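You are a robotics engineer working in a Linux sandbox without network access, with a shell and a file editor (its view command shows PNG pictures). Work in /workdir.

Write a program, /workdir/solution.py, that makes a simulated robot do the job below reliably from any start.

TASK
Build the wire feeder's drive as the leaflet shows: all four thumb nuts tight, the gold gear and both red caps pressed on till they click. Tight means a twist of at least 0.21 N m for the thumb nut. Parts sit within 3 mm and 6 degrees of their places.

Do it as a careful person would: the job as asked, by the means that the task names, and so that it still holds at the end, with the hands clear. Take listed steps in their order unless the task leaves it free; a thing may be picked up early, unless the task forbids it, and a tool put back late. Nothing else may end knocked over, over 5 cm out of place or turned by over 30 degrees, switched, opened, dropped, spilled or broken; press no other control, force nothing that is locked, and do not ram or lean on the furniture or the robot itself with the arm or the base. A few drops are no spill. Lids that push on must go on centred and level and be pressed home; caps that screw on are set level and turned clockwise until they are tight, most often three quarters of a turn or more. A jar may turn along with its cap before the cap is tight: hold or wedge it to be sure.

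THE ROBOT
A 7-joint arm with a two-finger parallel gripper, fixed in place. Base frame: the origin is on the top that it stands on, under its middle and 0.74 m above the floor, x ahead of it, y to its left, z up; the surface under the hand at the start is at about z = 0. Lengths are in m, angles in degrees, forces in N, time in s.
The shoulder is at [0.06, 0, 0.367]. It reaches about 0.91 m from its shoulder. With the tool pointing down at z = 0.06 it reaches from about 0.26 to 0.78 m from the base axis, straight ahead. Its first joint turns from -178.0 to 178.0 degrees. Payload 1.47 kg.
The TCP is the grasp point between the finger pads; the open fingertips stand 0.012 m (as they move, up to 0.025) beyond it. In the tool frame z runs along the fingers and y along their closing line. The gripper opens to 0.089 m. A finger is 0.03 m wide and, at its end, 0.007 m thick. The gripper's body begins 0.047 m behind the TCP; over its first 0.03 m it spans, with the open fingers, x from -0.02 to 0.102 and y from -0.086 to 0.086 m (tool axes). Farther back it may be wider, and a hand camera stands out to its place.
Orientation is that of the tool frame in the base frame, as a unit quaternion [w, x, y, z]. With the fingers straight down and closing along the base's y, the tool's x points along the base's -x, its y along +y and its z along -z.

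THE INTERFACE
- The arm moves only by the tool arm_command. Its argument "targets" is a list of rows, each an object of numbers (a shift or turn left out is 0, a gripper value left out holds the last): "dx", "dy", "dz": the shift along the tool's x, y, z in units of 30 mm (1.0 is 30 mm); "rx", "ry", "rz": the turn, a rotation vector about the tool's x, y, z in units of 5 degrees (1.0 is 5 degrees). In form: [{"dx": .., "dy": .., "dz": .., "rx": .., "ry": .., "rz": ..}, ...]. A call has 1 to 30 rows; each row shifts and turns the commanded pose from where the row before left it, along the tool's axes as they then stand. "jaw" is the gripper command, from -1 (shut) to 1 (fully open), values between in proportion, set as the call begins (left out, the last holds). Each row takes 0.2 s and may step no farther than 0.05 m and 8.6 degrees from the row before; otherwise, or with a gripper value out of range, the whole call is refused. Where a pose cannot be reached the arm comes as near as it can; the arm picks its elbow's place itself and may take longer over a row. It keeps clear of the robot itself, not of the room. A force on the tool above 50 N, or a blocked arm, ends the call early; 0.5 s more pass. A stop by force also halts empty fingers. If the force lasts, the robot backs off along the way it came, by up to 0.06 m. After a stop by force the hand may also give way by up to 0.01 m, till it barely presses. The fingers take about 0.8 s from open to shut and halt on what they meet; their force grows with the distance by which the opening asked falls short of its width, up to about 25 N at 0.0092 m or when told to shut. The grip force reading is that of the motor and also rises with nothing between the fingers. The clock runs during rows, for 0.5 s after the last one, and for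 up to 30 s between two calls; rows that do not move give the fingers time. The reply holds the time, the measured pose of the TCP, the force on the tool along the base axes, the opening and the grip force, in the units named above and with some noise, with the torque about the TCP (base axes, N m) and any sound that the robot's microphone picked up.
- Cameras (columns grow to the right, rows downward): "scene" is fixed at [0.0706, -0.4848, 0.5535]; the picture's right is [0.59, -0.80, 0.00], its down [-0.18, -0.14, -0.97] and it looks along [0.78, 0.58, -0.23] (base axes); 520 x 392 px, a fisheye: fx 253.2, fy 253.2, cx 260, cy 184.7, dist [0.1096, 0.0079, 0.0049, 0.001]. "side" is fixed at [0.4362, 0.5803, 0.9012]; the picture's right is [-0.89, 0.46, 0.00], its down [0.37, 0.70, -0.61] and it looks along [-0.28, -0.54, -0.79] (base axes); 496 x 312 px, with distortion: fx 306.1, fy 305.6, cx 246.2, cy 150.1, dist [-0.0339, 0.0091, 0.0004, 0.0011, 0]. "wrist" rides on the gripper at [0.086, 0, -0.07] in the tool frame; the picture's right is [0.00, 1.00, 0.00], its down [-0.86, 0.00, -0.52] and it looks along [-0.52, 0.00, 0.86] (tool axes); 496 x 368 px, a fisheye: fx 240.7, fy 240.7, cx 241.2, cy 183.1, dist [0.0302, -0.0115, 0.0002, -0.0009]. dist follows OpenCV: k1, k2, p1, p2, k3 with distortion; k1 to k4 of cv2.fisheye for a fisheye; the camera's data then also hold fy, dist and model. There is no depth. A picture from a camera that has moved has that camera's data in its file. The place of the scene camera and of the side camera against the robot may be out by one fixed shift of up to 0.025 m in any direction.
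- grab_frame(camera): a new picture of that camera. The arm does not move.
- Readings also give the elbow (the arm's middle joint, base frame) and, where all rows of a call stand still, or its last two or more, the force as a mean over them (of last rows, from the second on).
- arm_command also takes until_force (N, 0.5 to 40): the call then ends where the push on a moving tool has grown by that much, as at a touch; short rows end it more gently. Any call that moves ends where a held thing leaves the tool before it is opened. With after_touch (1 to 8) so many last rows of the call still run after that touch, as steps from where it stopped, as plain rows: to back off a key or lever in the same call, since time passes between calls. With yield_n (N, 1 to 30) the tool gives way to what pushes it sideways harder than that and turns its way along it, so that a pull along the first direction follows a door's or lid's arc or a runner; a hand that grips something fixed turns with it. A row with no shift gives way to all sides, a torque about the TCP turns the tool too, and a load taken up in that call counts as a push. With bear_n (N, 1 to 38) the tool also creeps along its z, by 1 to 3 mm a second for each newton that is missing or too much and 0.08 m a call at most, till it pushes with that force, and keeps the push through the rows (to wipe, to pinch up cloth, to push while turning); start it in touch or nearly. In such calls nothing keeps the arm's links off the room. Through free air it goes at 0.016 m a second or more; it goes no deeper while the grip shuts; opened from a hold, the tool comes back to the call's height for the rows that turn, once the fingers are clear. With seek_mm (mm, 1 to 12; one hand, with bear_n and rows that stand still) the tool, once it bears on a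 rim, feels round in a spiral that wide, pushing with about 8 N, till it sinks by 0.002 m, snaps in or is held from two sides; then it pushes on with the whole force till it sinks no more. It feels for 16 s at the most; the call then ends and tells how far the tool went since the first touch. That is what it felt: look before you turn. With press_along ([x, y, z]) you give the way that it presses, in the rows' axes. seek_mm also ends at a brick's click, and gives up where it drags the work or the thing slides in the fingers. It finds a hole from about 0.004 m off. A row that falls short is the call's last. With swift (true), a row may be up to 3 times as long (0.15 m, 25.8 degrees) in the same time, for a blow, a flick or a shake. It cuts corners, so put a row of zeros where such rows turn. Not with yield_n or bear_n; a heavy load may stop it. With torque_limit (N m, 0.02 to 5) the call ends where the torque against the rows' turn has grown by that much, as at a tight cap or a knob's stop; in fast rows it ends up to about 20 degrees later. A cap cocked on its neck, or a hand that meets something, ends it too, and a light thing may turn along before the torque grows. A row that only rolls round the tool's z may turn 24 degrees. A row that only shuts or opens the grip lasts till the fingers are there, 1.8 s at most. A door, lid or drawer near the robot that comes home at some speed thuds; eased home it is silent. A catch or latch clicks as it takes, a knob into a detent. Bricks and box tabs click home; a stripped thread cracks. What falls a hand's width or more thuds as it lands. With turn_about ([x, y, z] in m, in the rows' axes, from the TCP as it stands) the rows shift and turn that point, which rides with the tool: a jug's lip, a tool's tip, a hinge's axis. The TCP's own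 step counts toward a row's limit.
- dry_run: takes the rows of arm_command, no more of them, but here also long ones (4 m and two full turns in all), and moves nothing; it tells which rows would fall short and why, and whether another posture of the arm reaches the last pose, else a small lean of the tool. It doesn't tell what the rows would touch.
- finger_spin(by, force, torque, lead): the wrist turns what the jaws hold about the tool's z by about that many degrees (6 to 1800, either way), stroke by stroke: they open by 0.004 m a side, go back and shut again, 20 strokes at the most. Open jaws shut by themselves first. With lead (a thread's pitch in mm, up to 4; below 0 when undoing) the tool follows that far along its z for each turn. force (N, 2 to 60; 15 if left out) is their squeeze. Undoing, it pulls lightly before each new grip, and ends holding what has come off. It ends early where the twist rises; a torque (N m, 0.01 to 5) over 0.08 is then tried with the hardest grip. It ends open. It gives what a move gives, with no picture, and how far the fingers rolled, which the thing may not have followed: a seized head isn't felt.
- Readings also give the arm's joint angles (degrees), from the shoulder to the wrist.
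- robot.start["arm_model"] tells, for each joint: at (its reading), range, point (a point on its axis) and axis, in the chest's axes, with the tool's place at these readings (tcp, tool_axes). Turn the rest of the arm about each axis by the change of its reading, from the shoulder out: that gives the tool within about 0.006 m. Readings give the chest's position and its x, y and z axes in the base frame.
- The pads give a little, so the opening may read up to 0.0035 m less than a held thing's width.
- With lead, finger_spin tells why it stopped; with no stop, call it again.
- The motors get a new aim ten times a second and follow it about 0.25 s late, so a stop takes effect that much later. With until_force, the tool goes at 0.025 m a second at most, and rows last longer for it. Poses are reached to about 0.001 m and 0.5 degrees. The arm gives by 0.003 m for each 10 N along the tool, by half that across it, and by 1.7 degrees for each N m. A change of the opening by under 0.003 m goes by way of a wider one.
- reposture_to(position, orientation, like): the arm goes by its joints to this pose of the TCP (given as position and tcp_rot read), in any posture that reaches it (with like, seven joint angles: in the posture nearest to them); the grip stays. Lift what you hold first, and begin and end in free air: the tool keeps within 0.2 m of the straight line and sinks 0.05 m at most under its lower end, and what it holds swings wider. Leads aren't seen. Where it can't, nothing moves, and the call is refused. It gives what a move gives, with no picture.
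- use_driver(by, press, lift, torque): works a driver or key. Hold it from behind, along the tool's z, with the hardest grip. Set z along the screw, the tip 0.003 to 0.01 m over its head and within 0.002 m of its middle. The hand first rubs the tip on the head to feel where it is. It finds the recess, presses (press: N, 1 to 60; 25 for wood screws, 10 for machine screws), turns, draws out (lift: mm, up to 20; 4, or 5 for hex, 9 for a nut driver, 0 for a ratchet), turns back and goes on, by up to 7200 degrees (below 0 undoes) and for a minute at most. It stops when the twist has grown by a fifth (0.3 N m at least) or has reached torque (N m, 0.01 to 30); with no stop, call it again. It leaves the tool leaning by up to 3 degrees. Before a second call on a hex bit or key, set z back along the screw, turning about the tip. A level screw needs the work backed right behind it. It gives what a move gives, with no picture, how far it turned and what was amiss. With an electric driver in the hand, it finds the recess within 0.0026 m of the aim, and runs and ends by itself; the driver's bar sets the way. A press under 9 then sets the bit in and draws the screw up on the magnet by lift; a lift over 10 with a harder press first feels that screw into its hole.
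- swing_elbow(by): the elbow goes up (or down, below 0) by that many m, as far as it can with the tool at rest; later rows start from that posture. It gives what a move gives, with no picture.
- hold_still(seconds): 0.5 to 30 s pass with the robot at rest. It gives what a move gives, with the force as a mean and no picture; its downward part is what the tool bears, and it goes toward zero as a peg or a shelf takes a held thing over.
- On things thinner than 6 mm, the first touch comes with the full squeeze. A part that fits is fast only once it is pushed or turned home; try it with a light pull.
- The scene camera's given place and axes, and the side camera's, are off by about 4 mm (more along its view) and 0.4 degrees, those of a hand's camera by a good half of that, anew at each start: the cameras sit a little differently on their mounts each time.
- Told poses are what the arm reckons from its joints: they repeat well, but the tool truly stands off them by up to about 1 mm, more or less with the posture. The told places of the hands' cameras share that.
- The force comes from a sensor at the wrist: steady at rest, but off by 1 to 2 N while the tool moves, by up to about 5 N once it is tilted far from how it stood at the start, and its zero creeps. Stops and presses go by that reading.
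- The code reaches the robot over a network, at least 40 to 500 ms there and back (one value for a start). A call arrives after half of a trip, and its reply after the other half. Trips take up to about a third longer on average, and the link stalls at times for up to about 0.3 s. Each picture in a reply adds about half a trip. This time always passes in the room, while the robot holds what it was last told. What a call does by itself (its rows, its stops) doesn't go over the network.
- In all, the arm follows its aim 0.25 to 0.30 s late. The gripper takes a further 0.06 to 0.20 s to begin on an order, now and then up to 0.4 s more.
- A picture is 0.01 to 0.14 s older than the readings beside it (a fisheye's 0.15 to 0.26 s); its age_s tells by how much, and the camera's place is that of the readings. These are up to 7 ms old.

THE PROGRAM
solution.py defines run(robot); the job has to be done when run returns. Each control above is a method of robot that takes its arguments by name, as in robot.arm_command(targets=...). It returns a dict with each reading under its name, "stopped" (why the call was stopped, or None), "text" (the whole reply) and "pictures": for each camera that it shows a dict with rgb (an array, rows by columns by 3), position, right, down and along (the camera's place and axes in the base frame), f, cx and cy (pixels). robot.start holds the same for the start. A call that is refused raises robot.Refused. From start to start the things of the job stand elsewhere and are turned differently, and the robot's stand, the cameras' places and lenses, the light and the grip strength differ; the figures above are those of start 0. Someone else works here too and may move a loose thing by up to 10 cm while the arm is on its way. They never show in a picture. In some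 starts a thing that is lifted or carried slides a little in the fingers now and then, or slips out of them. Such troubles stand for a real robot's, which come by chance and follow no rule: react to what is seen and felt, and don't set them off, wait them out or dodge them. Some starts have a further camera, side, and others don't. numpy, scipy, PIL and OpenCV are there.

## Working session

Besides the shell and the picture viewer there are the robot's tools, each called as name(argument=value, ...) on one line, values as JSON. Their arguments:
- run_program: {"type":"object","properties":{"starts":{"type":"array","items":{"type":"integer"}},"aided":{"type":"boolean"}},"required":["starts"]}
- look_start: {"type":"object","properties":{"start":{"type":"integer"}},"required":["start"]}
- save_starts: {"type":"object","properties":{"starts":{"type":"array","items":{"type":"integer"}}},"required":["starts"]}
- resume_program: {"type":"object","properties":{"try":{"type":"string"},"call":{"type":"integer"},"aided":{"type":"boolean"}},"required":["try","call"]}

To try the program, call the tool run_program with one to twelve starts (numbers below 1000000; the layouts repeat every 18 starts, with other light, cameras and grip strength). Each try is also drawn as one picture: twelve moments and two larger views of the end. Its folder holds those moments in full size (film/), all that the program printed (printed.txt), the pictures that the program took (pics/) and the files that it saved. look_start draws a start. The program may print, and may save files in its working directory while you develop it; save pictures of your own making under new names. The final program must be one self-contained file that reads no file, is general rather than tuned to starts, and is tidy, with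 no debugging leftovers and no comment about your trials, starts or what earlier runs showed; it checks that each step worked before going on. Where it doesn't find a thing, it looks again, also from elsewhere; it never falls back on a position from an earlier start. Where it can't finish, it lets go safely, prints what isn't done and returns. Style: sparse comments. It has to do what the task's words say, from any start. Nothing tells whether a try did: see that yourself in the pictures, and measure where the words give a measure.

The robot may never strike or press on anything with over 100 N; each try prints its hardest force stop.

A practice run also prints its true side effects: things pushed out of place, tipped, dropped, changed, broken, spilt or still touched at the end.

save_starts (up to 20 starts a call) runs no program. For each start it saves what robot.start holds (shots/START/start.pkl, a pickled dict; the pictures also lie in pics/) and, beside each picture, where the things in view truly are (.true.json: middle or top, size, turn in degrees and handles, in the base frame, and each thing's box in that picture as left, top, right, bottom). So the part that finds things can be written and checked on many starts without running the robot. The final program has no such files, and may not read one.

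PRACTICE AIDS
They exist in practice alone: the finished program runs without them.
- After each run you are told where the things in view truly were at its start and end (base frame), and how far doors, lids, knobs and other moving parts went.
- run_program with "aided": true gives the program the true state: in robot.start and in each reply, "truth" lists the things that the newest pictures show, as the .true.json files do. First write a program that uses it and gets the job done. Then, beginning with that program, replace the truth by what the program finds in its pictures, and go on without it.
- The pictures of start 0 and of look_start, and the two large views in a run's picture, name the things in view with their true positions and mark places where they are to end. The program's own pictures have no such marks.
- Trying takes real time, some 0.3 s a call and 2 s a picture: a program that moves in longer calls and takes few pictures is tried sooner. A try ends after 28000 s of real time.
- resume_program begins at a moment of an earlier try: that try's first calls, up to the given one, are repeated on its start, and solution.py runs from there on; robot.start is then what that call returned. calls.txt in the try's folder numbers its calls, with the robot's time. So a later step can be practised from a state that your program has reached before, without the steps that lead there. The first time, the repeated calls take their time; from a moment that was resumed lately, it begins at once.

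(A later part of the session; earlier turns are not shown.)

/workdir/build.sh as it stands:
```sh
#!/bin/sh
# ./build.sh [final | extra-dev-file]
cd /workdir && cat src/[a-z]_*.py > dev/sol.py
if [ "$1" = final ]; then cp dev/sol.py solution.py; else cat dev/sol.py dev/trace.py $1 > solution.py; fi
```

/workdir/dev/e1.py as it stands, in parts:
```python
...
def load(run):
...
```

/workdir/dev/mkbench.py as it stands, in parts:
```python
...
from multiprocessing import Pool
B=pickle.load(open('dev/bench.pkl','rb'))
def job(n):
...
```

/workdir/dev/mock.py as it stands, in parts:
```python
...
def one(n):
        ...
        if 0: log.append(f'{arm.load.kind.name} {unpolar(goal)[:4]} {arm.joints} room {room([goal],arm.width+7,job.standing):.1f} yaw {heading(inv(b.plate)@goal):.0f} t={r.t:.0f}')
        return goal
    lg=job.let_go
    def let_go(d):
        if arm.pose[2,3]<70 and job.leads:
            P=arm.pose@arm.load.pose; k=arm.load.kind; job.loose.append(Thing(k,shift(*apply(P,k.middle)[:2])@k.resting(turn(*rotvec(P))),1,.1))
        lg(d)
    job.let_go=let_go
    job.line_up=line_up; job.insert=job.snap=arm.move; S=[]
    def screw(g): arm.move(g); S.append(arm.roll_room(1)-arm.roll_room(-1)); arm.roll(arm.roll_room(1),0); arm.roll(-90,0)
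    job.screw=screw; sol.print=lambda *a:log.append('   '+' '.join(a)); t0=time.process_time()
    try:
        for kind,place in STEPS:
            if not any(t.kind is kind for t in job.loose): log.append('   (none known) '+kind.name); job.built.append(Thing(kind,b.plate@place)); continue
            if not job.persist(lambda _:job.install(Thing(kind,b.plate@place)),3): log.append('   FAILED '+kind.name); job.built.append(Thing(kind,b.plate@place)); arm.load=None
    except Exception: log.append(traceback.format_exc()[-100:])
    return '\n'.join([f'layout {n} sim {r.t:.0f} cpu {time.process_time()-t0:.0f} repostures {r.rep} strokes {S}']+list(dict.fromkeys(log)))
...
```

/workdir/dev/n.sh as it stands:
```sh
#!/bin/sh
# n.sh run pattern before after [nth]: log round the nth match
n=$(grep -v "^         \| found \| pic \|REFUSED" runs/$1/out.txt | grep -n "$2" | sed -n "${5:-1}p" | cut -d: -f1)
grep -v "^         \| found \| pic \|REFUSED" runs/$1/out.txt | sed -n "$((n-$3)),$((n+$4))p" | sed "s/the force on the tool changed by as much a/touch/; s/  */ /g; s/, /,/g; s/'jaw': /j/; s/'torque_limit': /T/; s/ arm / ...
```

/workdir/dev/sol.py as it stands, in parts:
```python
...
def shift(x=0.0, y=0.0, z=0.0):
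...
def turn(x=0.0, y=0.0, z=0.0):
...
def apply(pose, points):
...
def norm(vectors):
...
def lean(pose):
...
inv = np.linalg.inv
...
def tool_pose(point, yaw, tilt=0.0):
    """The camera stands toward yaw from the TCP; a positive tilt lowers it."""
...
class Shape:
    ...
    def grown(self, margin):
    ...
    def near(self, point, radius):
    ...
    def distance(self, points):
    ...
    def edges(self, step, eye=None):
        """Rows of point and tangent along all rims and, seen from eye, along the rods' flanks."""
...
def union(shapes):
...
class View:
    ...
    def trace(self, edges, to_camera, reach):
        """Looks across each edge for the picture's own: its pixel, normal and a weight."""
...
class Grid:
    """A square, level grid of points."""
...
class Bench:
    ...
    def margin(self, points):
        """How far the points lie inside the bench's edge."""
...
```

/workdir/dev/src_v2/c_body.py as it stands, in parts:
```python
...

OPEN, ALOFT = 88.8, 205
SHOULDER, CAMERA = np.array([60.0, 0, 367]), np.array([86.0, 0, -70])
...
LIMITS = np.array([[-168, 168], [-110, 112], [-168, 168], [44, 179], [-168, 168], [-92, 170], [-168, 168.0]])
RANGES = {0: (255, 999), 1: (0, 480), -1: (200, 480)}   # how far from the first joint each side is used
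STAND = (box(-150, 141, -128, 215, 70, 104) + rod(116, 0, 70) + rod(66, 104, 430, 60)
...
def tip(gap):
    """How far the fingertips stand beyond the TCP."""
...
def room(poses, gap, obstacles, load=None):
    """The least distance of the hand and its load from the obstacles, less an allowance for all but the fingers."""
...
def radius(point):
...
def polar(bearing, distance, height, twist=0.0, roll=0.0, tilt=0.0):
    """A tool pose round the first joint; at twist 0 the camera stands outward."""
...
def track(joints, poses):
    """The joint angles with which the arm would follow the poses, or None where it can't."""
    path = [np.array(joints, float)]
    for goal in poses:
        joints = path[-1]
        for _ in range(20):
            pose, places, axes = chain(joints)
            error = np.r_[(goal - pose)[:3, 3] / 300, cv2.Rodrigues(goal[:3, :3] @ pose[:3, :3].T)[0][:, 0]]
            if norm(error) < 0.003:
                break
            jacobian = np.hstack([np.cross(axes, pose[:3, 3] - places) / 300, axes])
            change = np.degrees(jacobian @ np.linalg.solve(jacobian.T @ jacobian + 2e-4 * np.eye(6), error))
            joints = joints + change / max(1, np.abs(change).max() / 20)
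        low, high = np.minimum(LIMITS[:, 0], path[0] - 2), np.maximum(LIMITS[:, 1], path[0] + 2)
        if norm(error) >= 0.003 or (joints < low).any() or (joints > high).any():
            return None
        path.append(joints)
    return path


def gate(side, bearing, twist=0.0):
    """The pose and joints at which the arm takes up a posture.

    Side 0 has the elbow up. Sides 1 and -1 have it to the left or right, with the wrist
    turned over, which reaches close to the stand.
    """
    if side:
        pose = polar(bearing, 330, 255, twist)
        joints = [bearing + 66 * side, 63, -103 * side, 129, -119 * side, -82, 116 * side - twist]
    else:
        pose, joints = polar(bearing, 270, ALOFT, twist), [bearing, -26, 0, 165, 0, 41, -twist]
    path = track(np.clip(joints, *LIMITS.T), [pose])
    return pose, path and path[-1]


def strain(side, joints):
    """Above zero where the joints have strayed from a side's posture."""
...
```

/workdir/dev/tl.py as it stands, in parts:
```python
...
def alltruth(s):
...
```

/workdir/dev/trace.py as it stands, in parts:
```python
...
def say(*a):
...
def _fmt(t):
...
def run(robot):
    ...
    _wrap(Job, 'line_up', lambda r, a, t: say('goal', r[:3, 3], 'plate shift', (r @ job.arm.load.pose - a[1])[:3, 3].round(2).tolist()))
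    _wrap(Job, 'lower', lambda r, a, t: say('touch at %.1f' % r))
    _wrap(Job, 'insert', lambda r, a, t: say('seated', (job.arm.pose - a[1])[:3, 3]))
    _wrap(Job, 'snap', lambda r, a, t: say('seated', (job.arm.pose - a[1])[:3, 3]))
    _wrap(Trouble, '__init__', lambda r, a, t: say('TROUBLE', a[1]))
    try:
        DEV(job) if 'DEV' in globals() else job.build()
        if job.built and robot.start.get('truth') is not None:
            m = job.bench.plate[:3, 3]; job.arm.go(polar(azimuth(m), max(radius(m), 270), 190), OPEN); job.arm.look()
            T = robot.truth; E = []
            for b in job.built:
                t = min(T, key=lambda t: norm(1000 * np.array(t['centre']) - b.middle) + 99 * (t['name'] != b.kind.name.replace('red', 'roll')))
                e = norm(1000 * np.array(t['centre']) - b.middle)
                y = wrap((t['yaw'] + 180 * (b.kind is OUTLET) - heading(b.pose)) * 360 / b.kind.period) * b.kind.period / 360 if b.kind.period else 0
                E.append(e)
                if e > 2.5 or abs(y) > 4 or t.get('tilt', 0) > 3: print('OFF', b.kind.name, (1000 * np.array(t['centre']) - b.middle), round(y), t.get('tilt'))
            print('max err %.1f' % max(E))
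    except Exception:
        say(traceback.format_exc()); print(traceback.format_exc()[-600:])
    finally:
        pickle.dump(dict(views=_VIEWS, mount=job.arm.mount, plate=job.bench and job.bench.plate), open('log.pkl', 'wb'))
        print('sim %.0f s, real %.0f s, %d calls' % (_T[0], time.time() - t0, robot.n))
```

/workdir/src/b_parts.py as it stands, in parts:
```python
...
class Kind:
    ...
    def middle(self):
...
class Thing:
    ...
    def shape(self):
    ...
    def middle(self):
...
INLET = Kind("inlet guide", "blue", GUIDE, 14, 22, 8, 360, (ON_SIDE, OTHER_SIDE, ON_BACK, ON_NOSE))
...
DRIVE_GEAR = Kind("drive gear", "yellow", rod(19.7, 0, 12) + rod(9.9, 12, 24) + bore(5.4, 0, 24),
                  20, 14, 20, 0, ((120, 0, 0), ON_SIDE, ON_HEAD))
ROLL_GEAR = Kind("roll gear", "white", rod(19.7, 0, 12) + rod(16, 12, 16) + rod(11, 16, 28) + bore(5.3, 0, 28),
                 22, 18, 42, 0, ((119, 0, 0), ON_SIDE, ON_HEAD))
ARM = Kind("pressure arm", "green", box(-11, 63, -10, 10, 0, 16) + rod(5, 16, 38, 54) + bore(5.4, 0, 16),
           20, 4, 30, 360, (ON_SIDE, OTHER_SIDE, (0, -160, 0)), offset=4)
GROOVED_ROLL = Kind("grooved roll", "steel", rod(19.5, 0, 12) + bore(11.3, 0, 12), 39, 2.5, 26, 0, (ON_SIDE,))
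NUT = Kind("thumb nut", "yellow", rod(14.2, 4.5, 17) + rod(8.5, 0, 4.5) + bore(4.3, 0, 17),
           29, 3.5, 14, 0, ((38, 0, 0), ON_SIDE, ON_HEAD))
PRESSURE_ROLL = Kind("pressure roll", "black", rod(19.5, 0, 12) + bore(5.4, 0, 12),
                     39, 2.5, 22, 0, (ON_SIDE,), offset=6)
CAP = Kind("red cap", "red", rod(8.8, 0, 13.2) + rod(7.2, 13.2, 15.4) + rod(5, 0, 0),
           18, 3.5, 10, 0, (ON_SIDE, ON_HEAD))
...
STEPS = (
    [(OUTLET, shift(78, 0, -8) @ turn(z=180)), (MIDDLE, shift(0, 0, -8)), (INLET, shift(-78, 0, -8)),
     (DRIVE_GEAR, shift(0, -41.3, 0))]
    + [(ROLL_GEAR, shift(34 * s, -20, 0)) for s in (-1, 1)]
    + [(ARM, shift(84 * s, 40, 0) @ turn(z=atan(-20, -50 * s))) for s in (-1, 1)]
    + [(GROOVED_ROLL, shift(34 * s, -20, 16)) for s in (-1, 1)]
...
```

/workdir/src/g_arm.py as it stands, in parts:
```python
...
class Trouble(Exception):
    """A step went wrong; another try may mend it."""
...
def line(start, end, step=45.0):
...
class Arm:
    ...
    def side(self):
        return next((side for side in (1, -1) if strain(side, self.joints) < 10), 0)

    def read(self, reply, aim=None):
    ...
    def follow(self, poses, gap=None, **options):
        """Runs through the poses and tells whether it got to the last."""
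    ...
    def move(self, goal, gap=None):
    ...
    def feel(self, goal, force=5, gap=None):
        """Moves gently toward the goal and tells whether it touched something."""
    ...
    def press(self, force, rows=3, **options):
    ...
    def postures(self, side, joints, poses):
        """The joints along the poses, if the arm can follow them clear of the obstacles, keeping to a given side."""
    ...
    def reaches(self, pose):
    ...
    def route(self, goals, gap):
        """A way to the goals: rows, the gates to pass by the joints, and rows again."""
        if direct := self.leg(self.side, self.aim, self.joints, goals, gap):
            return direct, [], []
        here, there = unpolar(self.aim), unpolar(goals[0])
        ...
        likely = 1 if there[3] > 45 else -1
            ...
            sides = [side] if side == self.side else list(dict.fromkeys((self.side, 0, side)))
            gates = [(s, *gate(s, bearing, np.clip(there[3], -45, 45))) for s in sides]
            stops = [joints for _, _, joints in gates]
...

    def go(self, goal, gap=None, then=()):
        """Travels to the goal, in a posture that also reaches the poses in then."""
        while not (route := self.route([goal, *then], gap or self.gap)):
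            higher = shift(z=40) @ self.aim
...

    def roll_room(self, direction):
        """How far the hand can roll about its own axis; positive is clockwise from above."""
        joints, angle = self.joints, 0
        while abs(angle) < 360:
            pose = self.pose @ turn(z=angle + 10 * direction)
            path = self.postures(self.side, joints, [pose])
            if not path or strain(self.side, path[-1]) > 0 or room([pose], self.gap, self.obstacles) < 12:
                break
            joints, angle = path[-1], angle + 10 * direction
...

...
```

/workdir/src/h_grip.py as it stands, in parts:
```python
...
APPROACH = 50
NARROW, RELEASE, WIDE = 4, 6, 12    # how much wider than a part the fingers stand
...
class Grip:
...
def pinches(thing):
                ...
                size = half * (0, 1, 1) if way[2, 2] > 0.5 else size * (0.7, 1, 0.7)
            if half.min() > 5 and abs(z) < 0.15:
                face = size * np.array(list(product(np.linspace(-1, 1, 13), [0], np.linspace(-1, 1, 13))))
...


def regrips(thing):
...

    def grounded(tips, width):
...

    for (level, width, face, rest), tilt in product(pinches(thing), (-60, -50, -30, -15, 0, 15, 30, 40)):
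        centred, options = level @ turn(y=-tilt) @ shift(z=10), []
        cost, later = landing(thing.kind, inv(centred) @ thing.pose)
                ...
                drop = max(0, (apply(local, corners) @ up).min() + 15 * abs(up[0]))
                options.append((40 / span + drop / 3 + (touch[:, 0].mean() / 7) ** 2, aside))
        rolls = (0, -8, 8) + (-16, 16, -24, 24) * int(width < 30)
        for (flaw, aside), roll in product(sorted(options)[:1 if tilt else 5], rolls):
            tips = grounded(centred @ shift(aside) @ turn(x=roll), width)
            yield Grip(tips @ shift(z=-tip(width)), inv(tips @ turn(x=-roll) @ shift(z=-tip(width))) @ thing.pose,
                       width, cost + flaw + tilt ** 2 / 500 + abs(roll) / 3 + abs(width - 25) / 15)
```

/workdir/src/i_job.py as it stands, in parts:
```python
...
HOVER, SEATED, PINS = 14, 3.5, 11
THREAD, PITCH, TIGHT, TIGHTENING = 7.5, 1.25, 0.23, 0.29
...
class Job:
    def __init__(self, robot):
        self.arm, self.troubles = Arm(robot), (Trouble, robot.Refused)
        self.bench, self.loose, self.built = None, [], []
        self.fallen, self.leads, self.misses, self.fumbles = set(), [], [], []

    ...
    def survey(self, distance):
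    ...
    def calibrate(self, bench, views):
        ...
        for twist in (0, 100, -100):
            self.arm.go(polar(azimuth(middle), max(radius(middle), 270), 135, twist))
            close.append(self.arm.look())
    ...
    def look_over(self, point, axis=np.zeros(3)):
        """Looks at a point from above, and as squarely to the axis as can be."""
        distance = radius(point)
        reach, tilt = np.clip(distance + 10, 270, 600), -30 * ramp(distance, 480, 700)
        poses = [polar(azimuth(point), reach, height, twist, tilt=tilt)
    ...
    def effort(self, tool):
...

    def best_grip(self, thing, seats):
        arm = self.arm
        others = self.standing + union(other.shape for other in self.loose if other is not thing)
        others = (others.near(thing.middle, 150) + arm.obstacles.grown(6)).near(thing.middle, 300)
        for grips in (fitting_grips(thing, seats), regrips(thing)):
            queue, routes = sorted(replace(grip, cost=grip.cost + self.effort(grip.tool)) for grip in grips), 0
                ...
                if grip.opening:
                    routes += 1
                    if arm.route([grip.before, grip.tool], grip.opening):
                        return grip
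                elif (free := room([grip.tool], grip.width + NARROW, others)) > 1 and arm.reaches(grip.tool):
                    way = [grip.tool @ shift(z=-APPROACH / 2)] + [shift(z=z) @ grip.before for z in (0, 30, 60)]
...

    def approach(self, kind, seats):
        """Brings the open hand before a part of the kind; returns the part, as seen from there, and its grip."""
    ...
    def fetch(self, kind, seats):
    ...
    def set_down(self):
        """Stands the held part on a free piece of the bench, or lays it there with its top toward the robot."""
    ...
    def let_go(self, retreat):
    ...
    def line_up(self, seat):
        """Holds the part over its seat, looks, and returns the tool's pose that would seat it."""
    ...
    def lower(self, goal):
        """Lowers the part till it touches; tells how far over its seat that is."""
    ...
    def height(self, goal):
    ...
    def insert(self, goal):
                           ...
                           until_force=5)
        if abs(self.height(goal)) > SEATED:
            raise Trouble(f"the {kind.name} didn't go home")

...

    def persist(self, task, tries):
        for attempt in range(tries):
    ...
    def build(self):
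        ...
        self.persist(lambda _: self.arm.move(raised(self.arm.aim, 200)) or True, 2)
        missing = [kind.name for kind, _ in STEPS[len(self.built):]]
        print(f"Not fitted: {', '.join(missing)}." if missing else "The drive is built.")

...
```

View /tmp/a.png

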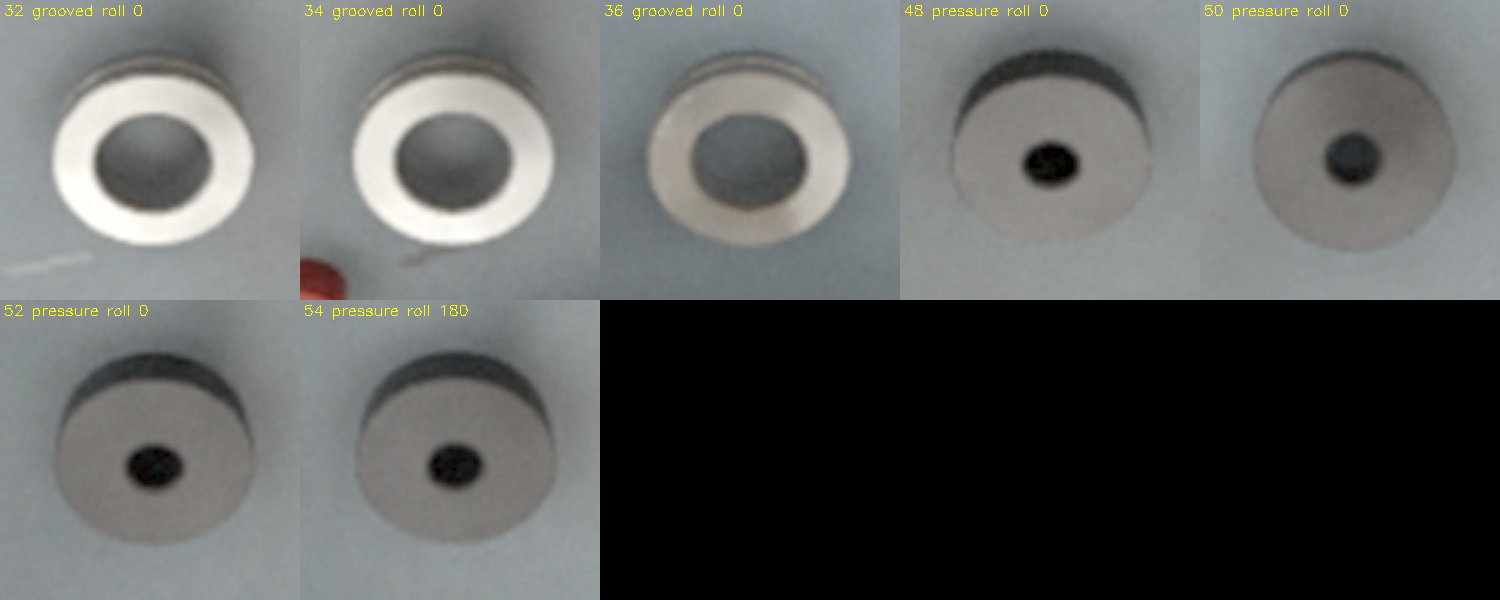

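```bash
cd /workdir && cp -r src dev/src_v3 && cat > /tmp/p.py <<'E'
import re
def sub(f,a,b,n=1):
    s=open('src/'+f).read(); assert s.count(a)>=1,(f,a); assert n==0 or s.count(a)==n,(f,a,s.count(a)); open('src/'+f,'w').write(s.replace(a,b))
E
cat > /tmp/e.py <<'E'
exec(open('/tmp/p.py').read())
sub('g_arm.py','''next((side for side in (1, -1) if strain(side, self.joints) < 10), 0)''','''min((1, -1, 0), key=lambda side: max(10, strain(side, self.joints)))''')
sub('g_arm.py','''        joints, angle = self.joints, 0
        while abs(angle) < 360:
            pose = self.pose @ turn(z=angle + 10 * direction)
            path = self.postures(self.side, joints, [pose])
            if not path or strain(self.side, path[-1]) > 0 or room([pose], self.gap, self.obstacles) < 12:
                break''','''        side, joints, angle = self.side, self.joints, 0
        while abs(angle) < 360:
            pose = self.pose @ turn(z=angle + 10 * direction)
            path = self.postures(None, joints, [pose])
            if (not path or strain(side, path[-1]) > max(0, strain(side, joints))
                    or direction * path[-1][6] > LIMITS[6, 1] or room([pose], self.gap, self.obstacles) < 12):
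                break''')
sub('g_arm.py','np.clip(there[3], -45, 45))) for s in sides]','np.clip(there[3], 40 * s - 45, 40 * s + 45))) for s in sides]')
sub('c_body.py','RANGES = {0: (255, 999)','RANGES = {0: (278, 999)')
sub('c_body.py','polar(bearing, 270, ALOFT, twist), [bearing, -26, 0, 165, 0, 41, -twist]','polar(bearing, NEAR, ALOFT, twist), [bearing, -24, 0, 163, 0, 41, -twist]')
sub('c_body.py','OPEN, ALOFT = 88.8, 205','OPEN, ALOFT, NEAR = 88.8, 205, 282')
sub('c_body.py','RANGES = {0: (278, 999)','RANGES = {0: (NEAR - 3, 999)')
sub('c_body.py','''        low, high = np.minimum(LIMITS[:, 0], path[0] - 2), np.maximum(LIMITS[:, 1], path[0] + 2)
''','')
sub('c_body.py','''    path = [np.array(joints, float)]
''','''    path = [np.array(joints, float)]
    low, high = np.minimum(LIMITS[:, 0], path[0] - LEEWAY), np.maximum(LIMITS[:, 1], path[0] + LEEWAY)
''')
sub('c_body.py','RANGES = {','LEEWAY = np.array([5, 4, 5, 2, 5, 2, 6])\nRANGES = {')
sub('i_job.py','max(radius(middle), 270)','max(radius(middle), NEAR)')
sub('i_job.py','np.clip(distance + 10, 270, 600)','np.clip(distance + 10, NEAR, 600)')
# regrips
sub('h_grip.py','if half.min() > 5 and','if half.min() >= 5 and')
sub('h_grip.py','@ shift(z=10), []','@ shift(z=9), []')
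sub('h_grip.py','''(touch[:, 0].mean() / 7) ** 2, aside))
        rolls = (0, -8, 8) + (-16, 16, -24, 24) * int(width < 30)
        for (flaw, aside), roll in product(sorted(options)[:1 if tilt else 5], rolls):
            tips = grounded(centred @ shift(aside) @ turn(x=roll), width)
            yield Grip(tips @ shift(z=-tip(width)), inv(tips @ turn(x=-roll) @ shift(z=-tip(width))) @ thing.pose,
                       width, cost + flaw + tilt ** 2 / 500 + abs(roll) / 3 + abs(width - 25) / 15)''','''(touch[:, 0].mean() / 7) ** 2, aside))
        for (flaw, aside), roll in product(sorted(options)[:1 if tilt else 5], (0, -8, 8, -16, 16)):
            tips = grounded(centred @ shift(aside) @ turn(x=roll), width)
            if -apply(inv(tips), face)[:, 2].min() > abs(roll) * width / 45:
                yield Grip(tips @ shift(z=-tip(width)), inv(tips @ turn(x=-roll) @ shift(z=-tip(width))) @ thing.pose,
                           width, cost + flaw + tilt ** 2 / 500 + abs(roll) / 2.5 + ((width - 25) / 15) ** 2)''')
sub('i_job.py','''                    routes += 1
                    if arm.route([grip.before, grip.tool], grip.opening):
                        return grip
''','''                    if room(line(grip.before, grip.tool, 5), grip.opening, thing.shape) > 0.5:
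                        routes += 1
                        if arm.route([grip.before, grip.tool], grip.opening):
                            return grip
''')
s=open('src/i_job.py').read()
a=s.index('        if abs(self.height(goal)) > SEATED:\n            raise'); b=s.index('    def persist(')
s=s[:a]+'''        return abs(self.height(goal)) < SEATED

    def snap(self, goal):
        arm, kind = self.arm, self.arm.load.kind
        arm.clicked = False
        if self.lower(goal) > kind.travel - 5:
            arm.press(10, seek_mm=3)
        for force in (12, 18, 24):
            if not arm.clicked and self.height(goal) < kind.travel - 2:
                arm.press(force, 6)
        return arm.clicked

    def screw(self, goal):
        arm, width = self.arm, NUT.width
        back = arm.roll_room(-1)
        arm.roll(back, 0)
        goal = goal @ arm.load.pose @ turn(z=-back) @ inv(arm.load.pose)
        if self.lower(goal) > THREAD + SEATED:
            arm.press(8, seek_mm=3)
        if self.height(goal) > THREAD + SEATED:
            return False
        arm.roll(arm.roll_room(1), 0, sink=1, torque_limit=0.12)
        arm.load, height = None, self.height(goal)
        for _ in range(30):
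            arm.roll(arm.roll_room(-1), width + RELEASE, sink=self.height(goal) - max(height, 0) - 4)
            angle, before = arm.roll_room(1), self.height(goal)
            arm.roll(angle, width - 6, sink=PITCH * angle / 360, torque_limit=0.1)
            height += self.height(goal) - before
            if arm.gap < width - 4:
                self.miss(NUT)
                raise Trouble("the thumb nut came off its stud")
            if arm.stopped and self.tighten():
                return height < SEATED
        return False

    def tighten(self):
        arm = self.arm
        arm.roll(max(arm.roll_room(-1), -90), NUT.width + RELEASE)
        slack = arm.twist
        arm.grip(0)
        arm.roll(min(arm.roll_room(1), 100), 0, step=4, torque_limit=TIGHTENING)
        return bool(arm.stopped) or abs(arm.twist - slack) > TIGHT

    def install(self, goal):
        arm, kind = self.arm, goal.kind
        seats = self.seats(goal)
        if not seats:
            raise Trouble(f"the {kind.name}'s place is out of reach")
        grip = self.fetch(kind, seats)
        if grip.seat is None:
            arm.move(shift(z=10) @ grip.before)
            self.set_down()
            return False
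        if not {NUT: self.screw, DRIVE_GEAR: self.snap, CAP: self.snap}.get(kind, self.insert)(self.line_up(grip.seat)):
            if arm.load and not arm.feel(shift(z=kind.travel + HOVER) @ arm.aim, 15):
                raise Trouble(f"the {kind.name} didn't go home")
            self.doubts.append(kind)
        self.built.append(goal)
        self.let_go(APPROACH)
        return True

    def miss(self, kind):
        self.arm.load = None
        self.fallen.add(kind)
        self.leads.append(self.arm.pose[:3, 3])

    def recover(self):
        """Frees the hand after a step that went wrong."""
        arm = self.arm
        if arm.load and arm.gap > arm.width - 5:
            try:
                self.set_down()
            except self.troubles as trouble:
                print(f"Setting it down failed: {trouble}.")
        if arm.load and arm.gap < arm.width - 5:
            self.miss(arm.load.kind)

'''+s[b:]
s=s.replace('''        missing = [kind.name for kind, _ in STEPS[len(self.built):]]
        print(f"Not fitted: {', '.join(missing)}." if missing else "The drive is built.")''','''        undone = self.doubts + [kind for kind, _ in STEPS[len(self.built):]]
        print(f"Not home: {', '.join(kind.name for kind in undone)}." if undone else "The drive is built.")''')
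s=s.replace("self.bench, self.loose, self.built = None, [], []","self.bench, self.loose, self.built, self.doubts = None, [], [], []")
open('src/i_job.py','w').write(s)
s=open('dev/trace.py').read()
s=s.replace("                E.append(e)\n","                if b.kind is NUT and e > 20: continue\n                E.append(e)\n").replace("t.get('tilt', 0) > 3:","t.get('tilt', 0) % (180 if b.kind in (GROOVED_ROLL, PRESSURE_ROLL) else 360) > 3:").replace("max(radius(m), 270)","max(radius(m), NEAR)")
open('dev/trace.py','w').write(s)
s=open('dev/mock.py').read()
s=s.replace("job.insert=job.snap=arm.move;","job.insert=job.snap=lambda g:arm.move(g) or True;").replace("arm.roll(-90,0)\n","arm.roll(-90,0); return True\n")
open('dev/mock.py','w').write(s)
E
python3 /tmp/e.py && ./build.sh && time OPENBLAS_NUM_THREADS=1 python3 dev/mock.py
```

```text
layout 0 sim 496 cpu 6 repostures 46 strokes [220, 190, 330, 340]
   pressure arm r=215 [173. 183.  19.] slanted [ 56. 238.  30. -18.  13.  38.]
layout 1 sim 456 cpu 5 repostures 40 strokes [350, 330, 360, 360]
layout 2 sim 428 cpu 5 repostures 34 strokes [340, 350, 340, 330]
layout 3 sim 421 cpu 6 repostures 32 strokes [330, 220, 340, 220]
   middle guide r=343 [394.  78.  20.] NO GRIP
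   pressure arm r=213 [  -5. -203.   19.] slanted [-110.  226.   26.  -36.   -0.    0.]
layout 4 sim 494 cpu 5 repostures 51 strokes [250, 230, 290, 330]
layout 5 sim 422 cpu 15 repostures 24 strokes [370, 360, 380, 350]
   pressure arm r=757 [403. 675.  19.] slanted [ 64. 742.  32. -64. -10. -14.]
   thumb nut r=798 [315. 756.   8.] slanted [ 71. 791.  30.  -3.  -2. -30.]
   pressure roll r=754 [201. 741.   6.] slanted [ 79. 757.  29.   4.   1. -15.]
layout 6 sim 410 cpu 14 repostures 21 strokes [370, 370, 360, 360]
   drive gear r=733 [575. 521.  12.] slanted [ 45. 735.  28.  -8.  -2. -15.]
   pressure arm r=165 [208. -74.  19.] slanted [-23. 178.  26.  39.  -0.  -0.]
   pressure arm r=790 [732. 415.  19.] slanted [ 32. 780.  33. -55. -20. -23.]
layout 7 sim 549 cpu 6 repostures 64 strokes [330, 220, 340]
   pressure arm r=361 [397. 130.  19.] slanted [ 26. 363.  43.  36.  -0.  -0.]
   (none known) thumb nut
layout 8 sim 457 cpu 6 repostures 40 strokes [310, 230, 240, 260]
   pressure arm r=200 [ 160. -173.   19.] slanted [-59. 228.  43.  98.   0.  -0.]
layout 9 sim 380 cpu 4 repostures 26 strokes [270, 230, 330, 320]
layout 10 sim 501 cpu 6 repostures 46 strokes [360, 350, 330, 330]
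   pressure arm r=167 [ 128. -152.   19.] slanted [-75. 186.  43.  -6.  -0.   0.]
   pressure roll r=146 [173.  93.   6.] slanted [ 40. 145.  29. -41.  10.  11.]
layout 11 sim 425 cpu 5 repostures 30 strokes [300, 340, 350, 330]
   grooved roll r=177 [ 195. -115.    6.] slanted [-41. 175.  29.  12.  -3.  15.]
layout 12 sim 342 cpu 4 repostures 16 strokes [350, 340, 380, 360]
   inlet guide r=750 [ 81. 750.  20.] slanted [ 88. 752.  35. -16.  -4. -14.]
layout 13 sim 468 cpu 6 repostures 38 strokes [360, 320, 330, 330]
   red cap r=387 [441. -69.   8.] slanted [-10. 393.  29.  71.   3.   8.]
layout 14 sim 370 cpu 5 repostures 19 strokes [250, 220, 260, 240]
   pressure roll r=192 [188. 143.   6.] slanted [ 49. 190.  29. -49.  11.  10.]
layout 15 sim 433 cpu 13 repostures 23 strokes [360, 300, 370, 380]
   middle guide r=164 [184. 107.  20.] slanted [ 40. 168.  35. 177.   9.  30.]
   pressure arm r=238 [161. 215.  19.] slanted [ 70. 256.  47.  -5.   3.  40.]
   pressure arm r=774 [714. 414.  19.] slanted [ 32. 765.  32. -76.   4. -16.]
   thumb nut r=722 [757. 189.   8.] slanted [ 15. 721.  29.   3.   1. -15.]
layout 16 sim 477 cpu 5 repostures 46 strokes [360, 330, 330, 350]
layout 17 sim 491 cpu 8 repostures 52 strokes [360, 230, 240, 330]
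   grooved roll r=273 [127. 265.   6.] slanted [ 76. 271.  29.  16.  -4.  14.]
   grooved roll r=273 [127. 265.   6.] slanted [ 76. 271.  29.  -2.   0.  15.]
   pressure roll r=346 [362. 168.   6.] NO GRIP
   Trying again: the pressure roll can't be gripped where it lies.
   FAILED pressure roll
real	1m4.454s
user	2m5.720s
sys	0m0.823s
```

```bash
cd /workdir && grep "grip.*pressure roll" runs/*start{17,35,53,71,89}/out.txt 2>/dev/null| cut -c1-200; cat > dev/map.py <<'E'
from tl import *
B=pickle.load(open('dev/bench.pkl','rb'))
def plan(n,c,half=170,S=400):
    b=B[n][0]; im=np.full((S,S,3),255,np.uint8)
    def px(P): return np.int32(np.c_[S/2-(P[:,1]-c[1])*S/2/half,S/2-(P[:,0]-c[0])*S/2/half])
    for sh,col in [(b.fixed,(0,0,0))]+[(t.shape,(0,0,255)) for t in alltruth(n)]:
        for C in sh.corners: cv2.polylines(im,[cv2.convexHull(px(C))],True,col,1,cv2.LINE_AA)
    for t in alltruth(n): cv2.putText(im,t.kind.name,tuple(px(t.middle[None])[0].tolist()),0,.35,(200,0,0))
    cv2.putText(im,str(n),(3,15),0,.6,(0,128,0),2); cv2.rectangle(im,(0,0),(S-1,S-1),(128,128,128)); return im
a=[int(x) for x in sys.argv[1:]]
cv2.imwrite('/tmp/a.png',np.hstack([plan(a[i],a[i+1:i+3]) for i in range(0,len(a),3)]))
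E
python3 dev/map.py 17 362 168 0 173 183 15 161 215 7 397 130
```

```text
(no output)
```

View /tmp/a.png

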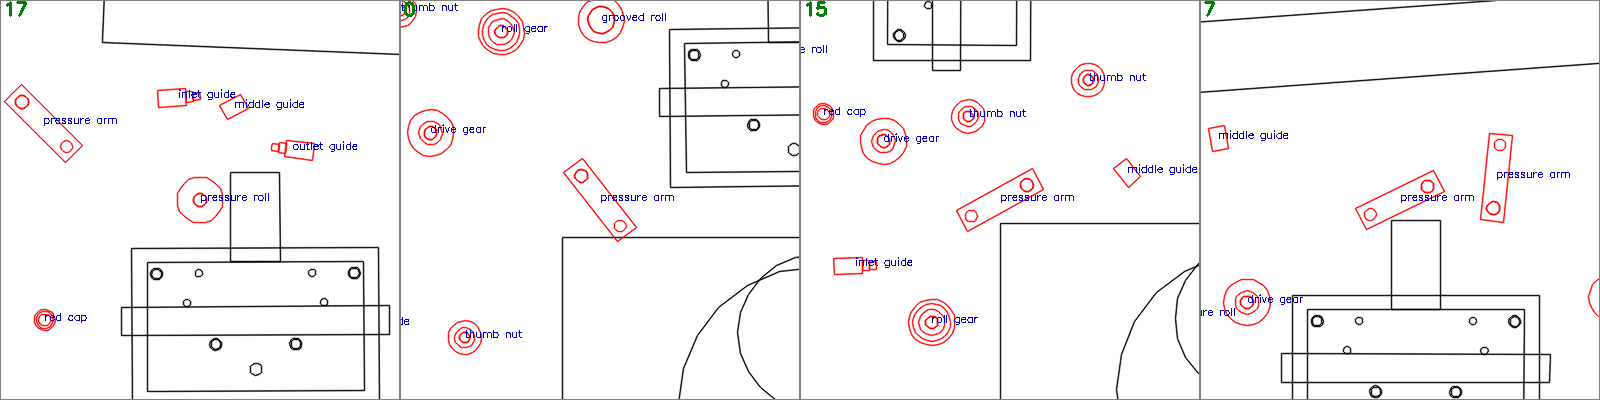

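```bash
cd /workdir && cat > /tmp/e.py <<'E'
exec(open('/tmp/p.py').read())
sub('i_job.py','''    def best_grip(self, thing, seats):
        arm = self.arm
        others = self.standing + union(other.shape for other in self.loose if other is not thing)
        others = (others.near(thing.middle, 150) + arm.obstacles.grown(6)).near(thing.middle, 300)
''','''    def surroundings(self, thing):
        others = self.standing + union(other.shape for other in self.loose if other is not thing)
        return (others.near(thing.middle, 150) + self.arm.obstacles.grown(6)).near(thing.middle, 300)

    def best_grip(self, thing, seats):
        arm, others = self.arm, self.surroundings(thing)
''')
sub('i_job.py','''    def approach(self''','''    def drag(self, thing):
        """Slides a part toward the open, with the shut fingers on top of it."""
        arm, others, rim = self.arm, self.surroundings(thing), thing.shape.edges(8)[:, :3]

        def freedom(way):
            clear = [others.distance(rim + share * way).min() for share in np.linspace(0, 1, 7)]
            return 5 * min(clear[1:] + [clear[0] + 1]) + min(clear[-1], self.bench.margin([thing.middle + way])[0] - 40)

        way = max((apply(turn(z=angle), (50, 0, 0)) for angle in range(0, 360, 15)), key=freedom)
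        tops = [np.r_[thing.middle[:2], rim[:, 2].max()], *rim[thing.shape.distance(rim + (0, 0, 3)) > 2.9]]
        tools = [tool_pose(top + (0, 0, 2), yaw, tilt) @ shift(-15 * np.sign(tilt), 0, -tip(0))
                 for top, yaw, tilt in product(tops, range(0, 360, 30), (0, -20, 20))]
        for tool in sorted(tools, key=lambda tool: self.effort(tool) + norm(tool[:2, 3] - thing.middle[:2]) / 5):
            poses = [shift(z=APPROACH) @ tool, tool, shift(*way / 2) @ tool, shift(*way) @ tool]
            if (room([tool], 0, thing.shape) > 0.5 and room(poses, 0, others) > 3 and arm.reaches(tool)
                    and arm.route(poses, 0)):
                arm.go(poses[0], 0, then=poses[1:])
                arm.feel(shift(z=-6) @ tool, 3)
                arm.follow(line(arm.aim, shift(*way) @ arm.aim, 5), bear_n=5)
                self.leads = [thing.middle + way]
                return arm.move(shift(z=APPROACH) @ arm.aim)

    def approach(self''')
sub('g_arm.py','''    def go(self, goal, gap=None, then=()):
        """Travels to the goal, in a posture that also reaches the poses in then."""
        while not (route := self.route([goal, *then], gap or self.gap)):''','''    def go(self, goal, gap=None, then=()):
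        """Travels to the goal, in a posture that also reaches the poses in then."""
        while not (route := self.route([goal, *then], self.gap if gap is None else gap)):''')
E
python3 /tmp/e.py; cat > dev/t6.py <<'E'
def DEV(job):
    job.persist(lambda a: job.survey(400) or True, 3)
    first = min(job.loose, key=lambda t: norm(t.middle[:2] - (362, 168)))
    todo = [first] + [min((t for t in job.loose if t.kind is k and t.score > .5), key=lambda t: abs(radius(t.middle) - 420)) for k in (ARM, GROOVED_ROLL, NUT, CAP, ROLL_GEAR, INLET)]
    for t in todo:
        try:
            t = min(job.look_over(t.middle), key=lambda o: norm(o.middle - t.middle))
            say('DRAG', _fmt(t)); job.leads = []; job.drag(t); aim = job.leads[0]; job.fallen.add(t.kind)
            n = min(job.look_over(aim), key=lambda o: norm(o.middle - aim) + 100 * (o.kind is not t.kind))
            print(t.kind.name, 'way', aim - t.middle, 'went', n.middle - t.middle, 'lean %.0f' % lean(n.pose))
        except Exception as e:
            print(t.kind.name, repr(e))
E
./build.sh dev/t6.py
```

```text
(no output)
```

run_program(starts=[17], aided=true)

```text
start 17: the program ran to its end; ended at 214 s after 112 calls; force stops 0; side effects: none; picture: runs/026_start17/film.png
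truly, at the start (base frame, m): inlet guide middle [0.449, 0.186, 0.02], turned -86.0 degrees; middle guide middle [0.441, 0.139, 0.02], turned -61.0 degrees; outlet guide middle [0.405, 0.089, 0.02], turned -97.0 degrees; roll gear middle [0.086, 0.374, 0.014], turned 103.0 degrees; grooved roll middle [0.127, 0.265, 0.006], turned 128.0 degrees; pressure arm middle [0.427, 0.301, 0.019], turned -135.0 degrees; pressure roll middle [0.362, 0.168, 0.006], turned -1.0 degrees; roll gear middle [0.231, -0.13, 0.014], turned -113.0 degrees; grooved roll middle [0.302, -0.344, 0.006], turned 4.0 degrees; pressure arm middle [0.284, -0.25, 0.019], turned 25.0 degrees; pressure roll middle [0.43, -0.201, 0.006], turned 156.0 degrees; drive gear middle [0.117, 0.474, 0.012], turned 87.0 degrees; roll cap middle [0.26, 0.3, 0.008], turned -137.0 degrees; thumb nut middle [0.25, 0.491, 0.009], turned -18.0 degrees; thumb nut middle [0.105, 0.53, 0.009], turned 58.0 degrees; roll cap middle [0.413, -0.295, 0.008], turned -36.0 degrees
truly, at the end (base frame, m): inlet guide middle [0.432, 0.224, 0.02], turned -86.0 degrees; middle guide middle [0.441, 0.139, 0.02], turned -61.0 degrees; outlet guide middle [0.405, 0.089, 0.02], turned -97.0 degrees; roll gear middle [0.039, 0.364, 0.014], turned 103.0 degrees; grooved roll middle [0.127, 0.265, 0.006], turned 128.0 degrees; pressure arm middle [0.478, 0.292, 0.019], turned -122.0 degrees; pressure roll middle [0.374, 0.207, 0.006], turned -1.0 degrees; roll gear middle [0.231, -0.13, 0.014], turned -113.0 degrees; grooved roll middle [0.275, -0.379, 0.006], turned 4.0 degrees; pressure arm middle [0.284, -0.25, 0.019], turned 25.0 degrees; pressure roll middle [0.43, -0.201, 0.006], turned 156.0 degrees; drive gear middle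 [0.117, 0.474, 0.012], turned 87.0 degrees; roll cap middle [0.26, 0.3, 0.008], turned -137.0 degrees; thumb nut middle [0.25, 0.491, 0.009], turned -18.0 degrees; thumb nut middle [0.105, 0.53, 0.009], turned 58.0 degrees; roll cap middle [0.424, -0.316, 0.008], turned -38.0 degrees
pressure roll way [12.9 48.3  0. ] went [12.7 39.1  0. ] lean 0
pressure arm way [-25.   43.3   0. ] went [50.9 -8.6  0. ] lean 0
grooved roll way [-35.4 -35.4   0. ] went [-27.3 -35.    0. ] lean 0
thumb nut way [-35.4 -35.4   0. ] went [-2.  -4.8  0. ] lean 0
red cap way [ 12.9 -48.3   0. ] went [ 10.4 -20.8   0. ] lean 0
roll gear way [-48.3 -12.9   0. ] went [-47.1 -10.3   0. ] lean 0
inlet guide way [-25.   43.3   0. ] went [-16.6  37.5   0. ] lean 0
sim 214 s, real 161 s, 112 calls
```

```bash
cd /workdir && dev/n.sh 026_start17 "DRAG pressure arm" 0 7; dev/n.sh 026_start17 "DRAG thumb" 0 7;  dev/n.sh 026_start17 "DRAG red" 0 7
```

```text
 98.0 DRAG pressure [427. 300. 19.] yaw -135 lean 0 sc 0.73+0.08
 100.6 #56 3 rz9 {j-1.0} [426.3 299.7 114.3] F [-0.6,0.2,-0.3] Tz 0.02 gap 0.0/17.8 [-1,29,40,126,-34,36,33] 
 103.6 #57 6 rz0 {'until_force': 3} [427.3 299.5 58.1] F [0.0,0.4,-0.3] Tz 0.02 gap 0.0/18.0 [5,37,32,124,-41,30,38] 
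 106.4 #58 10 rz0 {'bear_n': 5} [402.2 342.1 35.8] F [-0.2,0.4,-0.5] Tz 0.01 gap 0.0/18.2 [13,41,29,121,-43,29,46] 
 107.7 #59 2 rz0 [401.8 342.1 86.6] F [0.0,0.4,-0.4] Tz 0.01 gap 0.0/18.5 [9,34,35,123,-37,34,41] 
 109.3 #60 4 rz-15 {j1.0} [408.9 350.1 191.1] F [-0.1,0.1,-0.4] Tz 0.01 gap 88.9/0.1 [-2,23,50,122,-24,45,17] 
 117.4 #63 21 rz100 {j1.0} [ 309.6 -351.6 190.9] F [-0.3,0.4,-0.2] Tz 0.03 gap 88.9/0.0 [-65,5,10,136,-1,39,1] 
 118.7 DRAG grooved roll [ 302.3 -344.2 6. ] yaw 0 lean 0 sc 0.79+0.08
 137.6 DRAG thumb nut [430.4 10.5 8.5] yaw -0 lean 0 sc 0.82+0.08
 141.1 #76 4 rz2 {j-1.0} [432.1 10.7 96.4] F [-0.3,0.3,-0.3] Tz 0.02 gap 0.0/11.0 [10,14,-9,163,-6,-17,8] 
 144.3 #77 6 rz-0 {'until_force': 3} [432. 10.2 45. ] F [-0.5,0.4,1.1] Tz 0.01 gap 0.0/16.3 [10,29,-10,159,-9,-28,11] row 6: touch 
 147.2 #78 11 rz0 {'bear_n': 5} [400.5 -24.1 34.8] F [0.1,0.6,-0.2] Tz -0.01 gap 0.0/17.7 [4,32,-12,163,-14,-35,8] 
 148.4 #79 2 rz0 [399.9 -24.8 85. ] F [-0.4,0.4,-0.3] Tz 0.01 gap 0.0/18.0 [4,16,-13,168,-16,-24,8] 
 150.6 #80 4 rz4 {j1.0} [404.7 -26. 190. ] F [0.0,0.4,-0.3] Tz 0.01 gap 88.9/0.1 [25,-11,-30,153,-10,37,7] 
 156.2 #83 7 rz36 {j1.0} [ 420.2 -300.8 188.7] F [-0.1,0.8,-0.3] Tz 0.03 gap 88.9/0.0 [2,16,-43,127,16,43,-11] 
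 157.4 DRAG red cap [ 412.9 -295.6 7.7] yaw -0 lean 0 sc 0.83+0.08
 157.4 DRAG red cap [ 412.9 -295.6 7.7] yaw -0 lean 0 sc 0.83+0.08
 160.4 #86 4 rz-10 {j-1.0} [ 412.6 -296.3 92.7] F [-0.3,0.6,0.2] Tz 0.02 gap 0.0/16.7 [-6,28,-32,129,32,30,-33] 
 163.7 #87 6 rz-0 {'until_force': 3} [ 413.7 -295.6 39.2] F [0.1,0.7,0.4] Tz 0.02 gap 0.0/16.6 [-12,36,-24,127,38,24,-38] row 6: touch 
 166.4 #88 10 rz0 {'bear_n': 5} [ 425.3 -343.6 39.3] F [-1.5,-0.3,1.8] Tz 0.04 gap 0.0/17.0 [-17,41,-25,118,36,29,-38] 
 168.4 #89 2 rz0 [ 426.1 -343.9 89.1] F [-0.4,0.6,-0.6] Tz 0.02 gap 0.0/17.1 [-13,34,-30,120,31,34,-35] 
 170.1 #90 4 rz13 {j1.0} [ 433.4 -350.5 189.8] F [-0.3,0.5,-0.4] Tz 0.02 gap 88.5/0.0 [-4,22,-41,120,21,42,-15] 
 179.0 #93 28 rz-129 {j1.0} [ 87.7 384.3 192.6] F [-0.5,0.7,-0.4] Tz 0.03 gap 88.5/0.0 [64,-3,22,145,2,37,-1] 
 180.2 DRAG roll gear [ 86.2 373.3 14. ] yaw 0 lean 0 sc 0.68+0.08
```

```bash
cd /workdir && cat > /tmp/e.py <<'E'
exec(open('/tmp/p.py').read())
s=open('src/i_job.py').read()
a=s.index('        tops = [np.r_'); b=s.index('            poses = [shift(z=APPROACH) @ tool, tool')
s=s[:a]+'''        above = Grid(thing.middle + (0, 0, 50), 30, 6).points.reshape(-1, 3)
        tops = [top for top in above if (depth := thing.shape.depths(top, [top - (0, 0, 99)]).min()) < 1
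                for top in [top - (0, 0, 99 * depth - 2)]]
        tools = [(norm(top[:2] - thing.middle[:2]) + abs(tilt), tool_pose(top, yaw, tilt) @ shift(-0.75 * tilt, 0, -tip(0)))
                 for top, yaw, tilt in product(tops, range(0, 360, 30), (0, -20, 20))]
        for _, tool in sorted(tools, key=lambda option: option[0] + 5 * self.effort(option[1])):
'''+s[b:]
s=s.replace('''        above = Grid(thing.middle + (0, 0, 50), 30, 6).points.reshape(-1, 3)
        tops = [top for top in above if (depth := thing.shape.depths(top, [top - (0, 0, 99)]).min()) < 1
                for top in [top - (0, 0, 99 * depth - 2)]]
''','''        sky, below = thing.middle + (0, 0, 999), Grid(thing.middle - (0, 0, 30), 30, 6).points.reshape(-1, 3)
        depths = thing.shape.depths(sky, below).min(0)
        tops = (sky + (below - sky) * depths[:, None])[depths < 1] + (0, 0, 2)
''')
s=s.replace("arm.follow(line(arm.aim, shift(*way) @ arm.aim, 5), bear_n=5)","arm.follow([arm.aim] * 4 + line(arm.aim, shift(*way) @ arm.aim, 5), bear_n=6)")
open('src/i_job.py','w').write(s)
E
python3 /tmp/e.py; sed -i 's/(ARM, GROOVED_ROLL, NUT, CAP, ROLL_GEAR, INLET)/(ARM, NUT, CAP, DRIVE_GEAR)/' dev/t6.py; ./build.sh dev/t6.py
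```

```text
(no output)
```

run_program(starts=[17], aided=true)

```text
start 17: the program ran to its end; ended at 174 s after 92 calls; force stops 1, the hardest at 50 N; side effects: none; picture: runs/027_start17/film.png
truly, at the start (base frame, m): inlet guide middle [0.449, 0.186, 0.02], turned -86.0 degrees; middle guide middle [0.441, 0.139, 0.02], turned -61.0 degrees; outlet guide middle [0.405, 0.089, 0.02], turned -97.0 degrees; roll gear middle [0.086, 0.374, 0.014], turned 103.0 degrees; grooved roll middle [0.127, 0.265, 0.006], turned 128.0 degrees; pressure arm middle [0.427, 0.301, 0.019], turned -135.0 degrees; pressure roll middle [0.362, 0.168, 0.006], turned -1.0 degrees; roll gear middle [0.231, -0.13, 0.014], turned -113.0 degrees; grooved roll middle [0.302, -0.344, 0.006], turned 4.0 degrees; pressure arm middle [0.284, -0.25, 0.019], turned 25.0 degrees; pressure roll middle [0.43, -0.201, 0.006], turned 156.0 degrees; drive gear middle [0.117, 0.474, 0.012], turned 87.0 degrees; roll cap middle [0.26, 0.3, 0.008], turned -137.0 degrees; thumb nut middle [0.25, 0.491, 0.009], turned -18.0 degrees; thumb nut middle [0.105, 0.53, 0.009], turned 58.0 degrees; roll cap middle [0.413, -0.295, 0.008], turned -36.0 degrees
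truly, at the end (base frame, m): inlet guide middle [0.449, 0.186, 0.02], turned -86.0 degrees; middle guide middle [0.441, 0.139, 0.02], turned -61.0 degrees; outlet guide middle [0.405, 0.089, 0.02], turned -97.0 degrees; roll gear middle [0.086, 0.374, 0.014], turned 103.0 degrees; grooved roll middle [0.127, 0.265, 0.006], turned 128.0 degrees; pressure arm middle [0.404, 0.344, 0.019], turned -135.0 degrees; pressure roll middle [0.375, 0.208, 0.006], turned -1.0 degrees; roll gear middle [0.231, -0.13, 0.014], turned -113.0 degrees; grooved roll middle [0.302, -0.344, 0.006], turned 4.0 degrees; pressure arm middle [0.284, -0.25, 0.019], turned 25.0 degrees; pressure roll middle [0.43, -0.201, 0.006], turned 156.0 degrees; drive gear middle [0.157, 0.452, 0.012], turned 87.0 degrees; roll cap middle [0.26, 0.3, 0.008], turned -137.0 degrees; thumb nut middle [0.25, 0.491, 0.009], turned -18.0 degrees; thumb nut middle [0.105, 0.53, 0.009], turned 58.0 degrees; roll cap middle [0.426, -0.314, 0.008], turned -36.0 degrees
pressure roll way [12.9 48.3  0. ] went [13.4 39.7  0. ] lean 0
pressure arm way [-25.   43.3   0. ] went [-23.4  43.    0. ] lean 0
thumb nut way [-35.4 -35.4   0. ] went [-24.2 -27.    0. ] lean 0
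red cap way [ 25.  -43.3   0. ] went [ 12.7 -18.8   0. ] lean 0
drive gear way [ 43.3 -25.    0. ] went [ 39.9 -21.4   0. ] lean 0
sim 173 s, real 127 s, 92 calls
```

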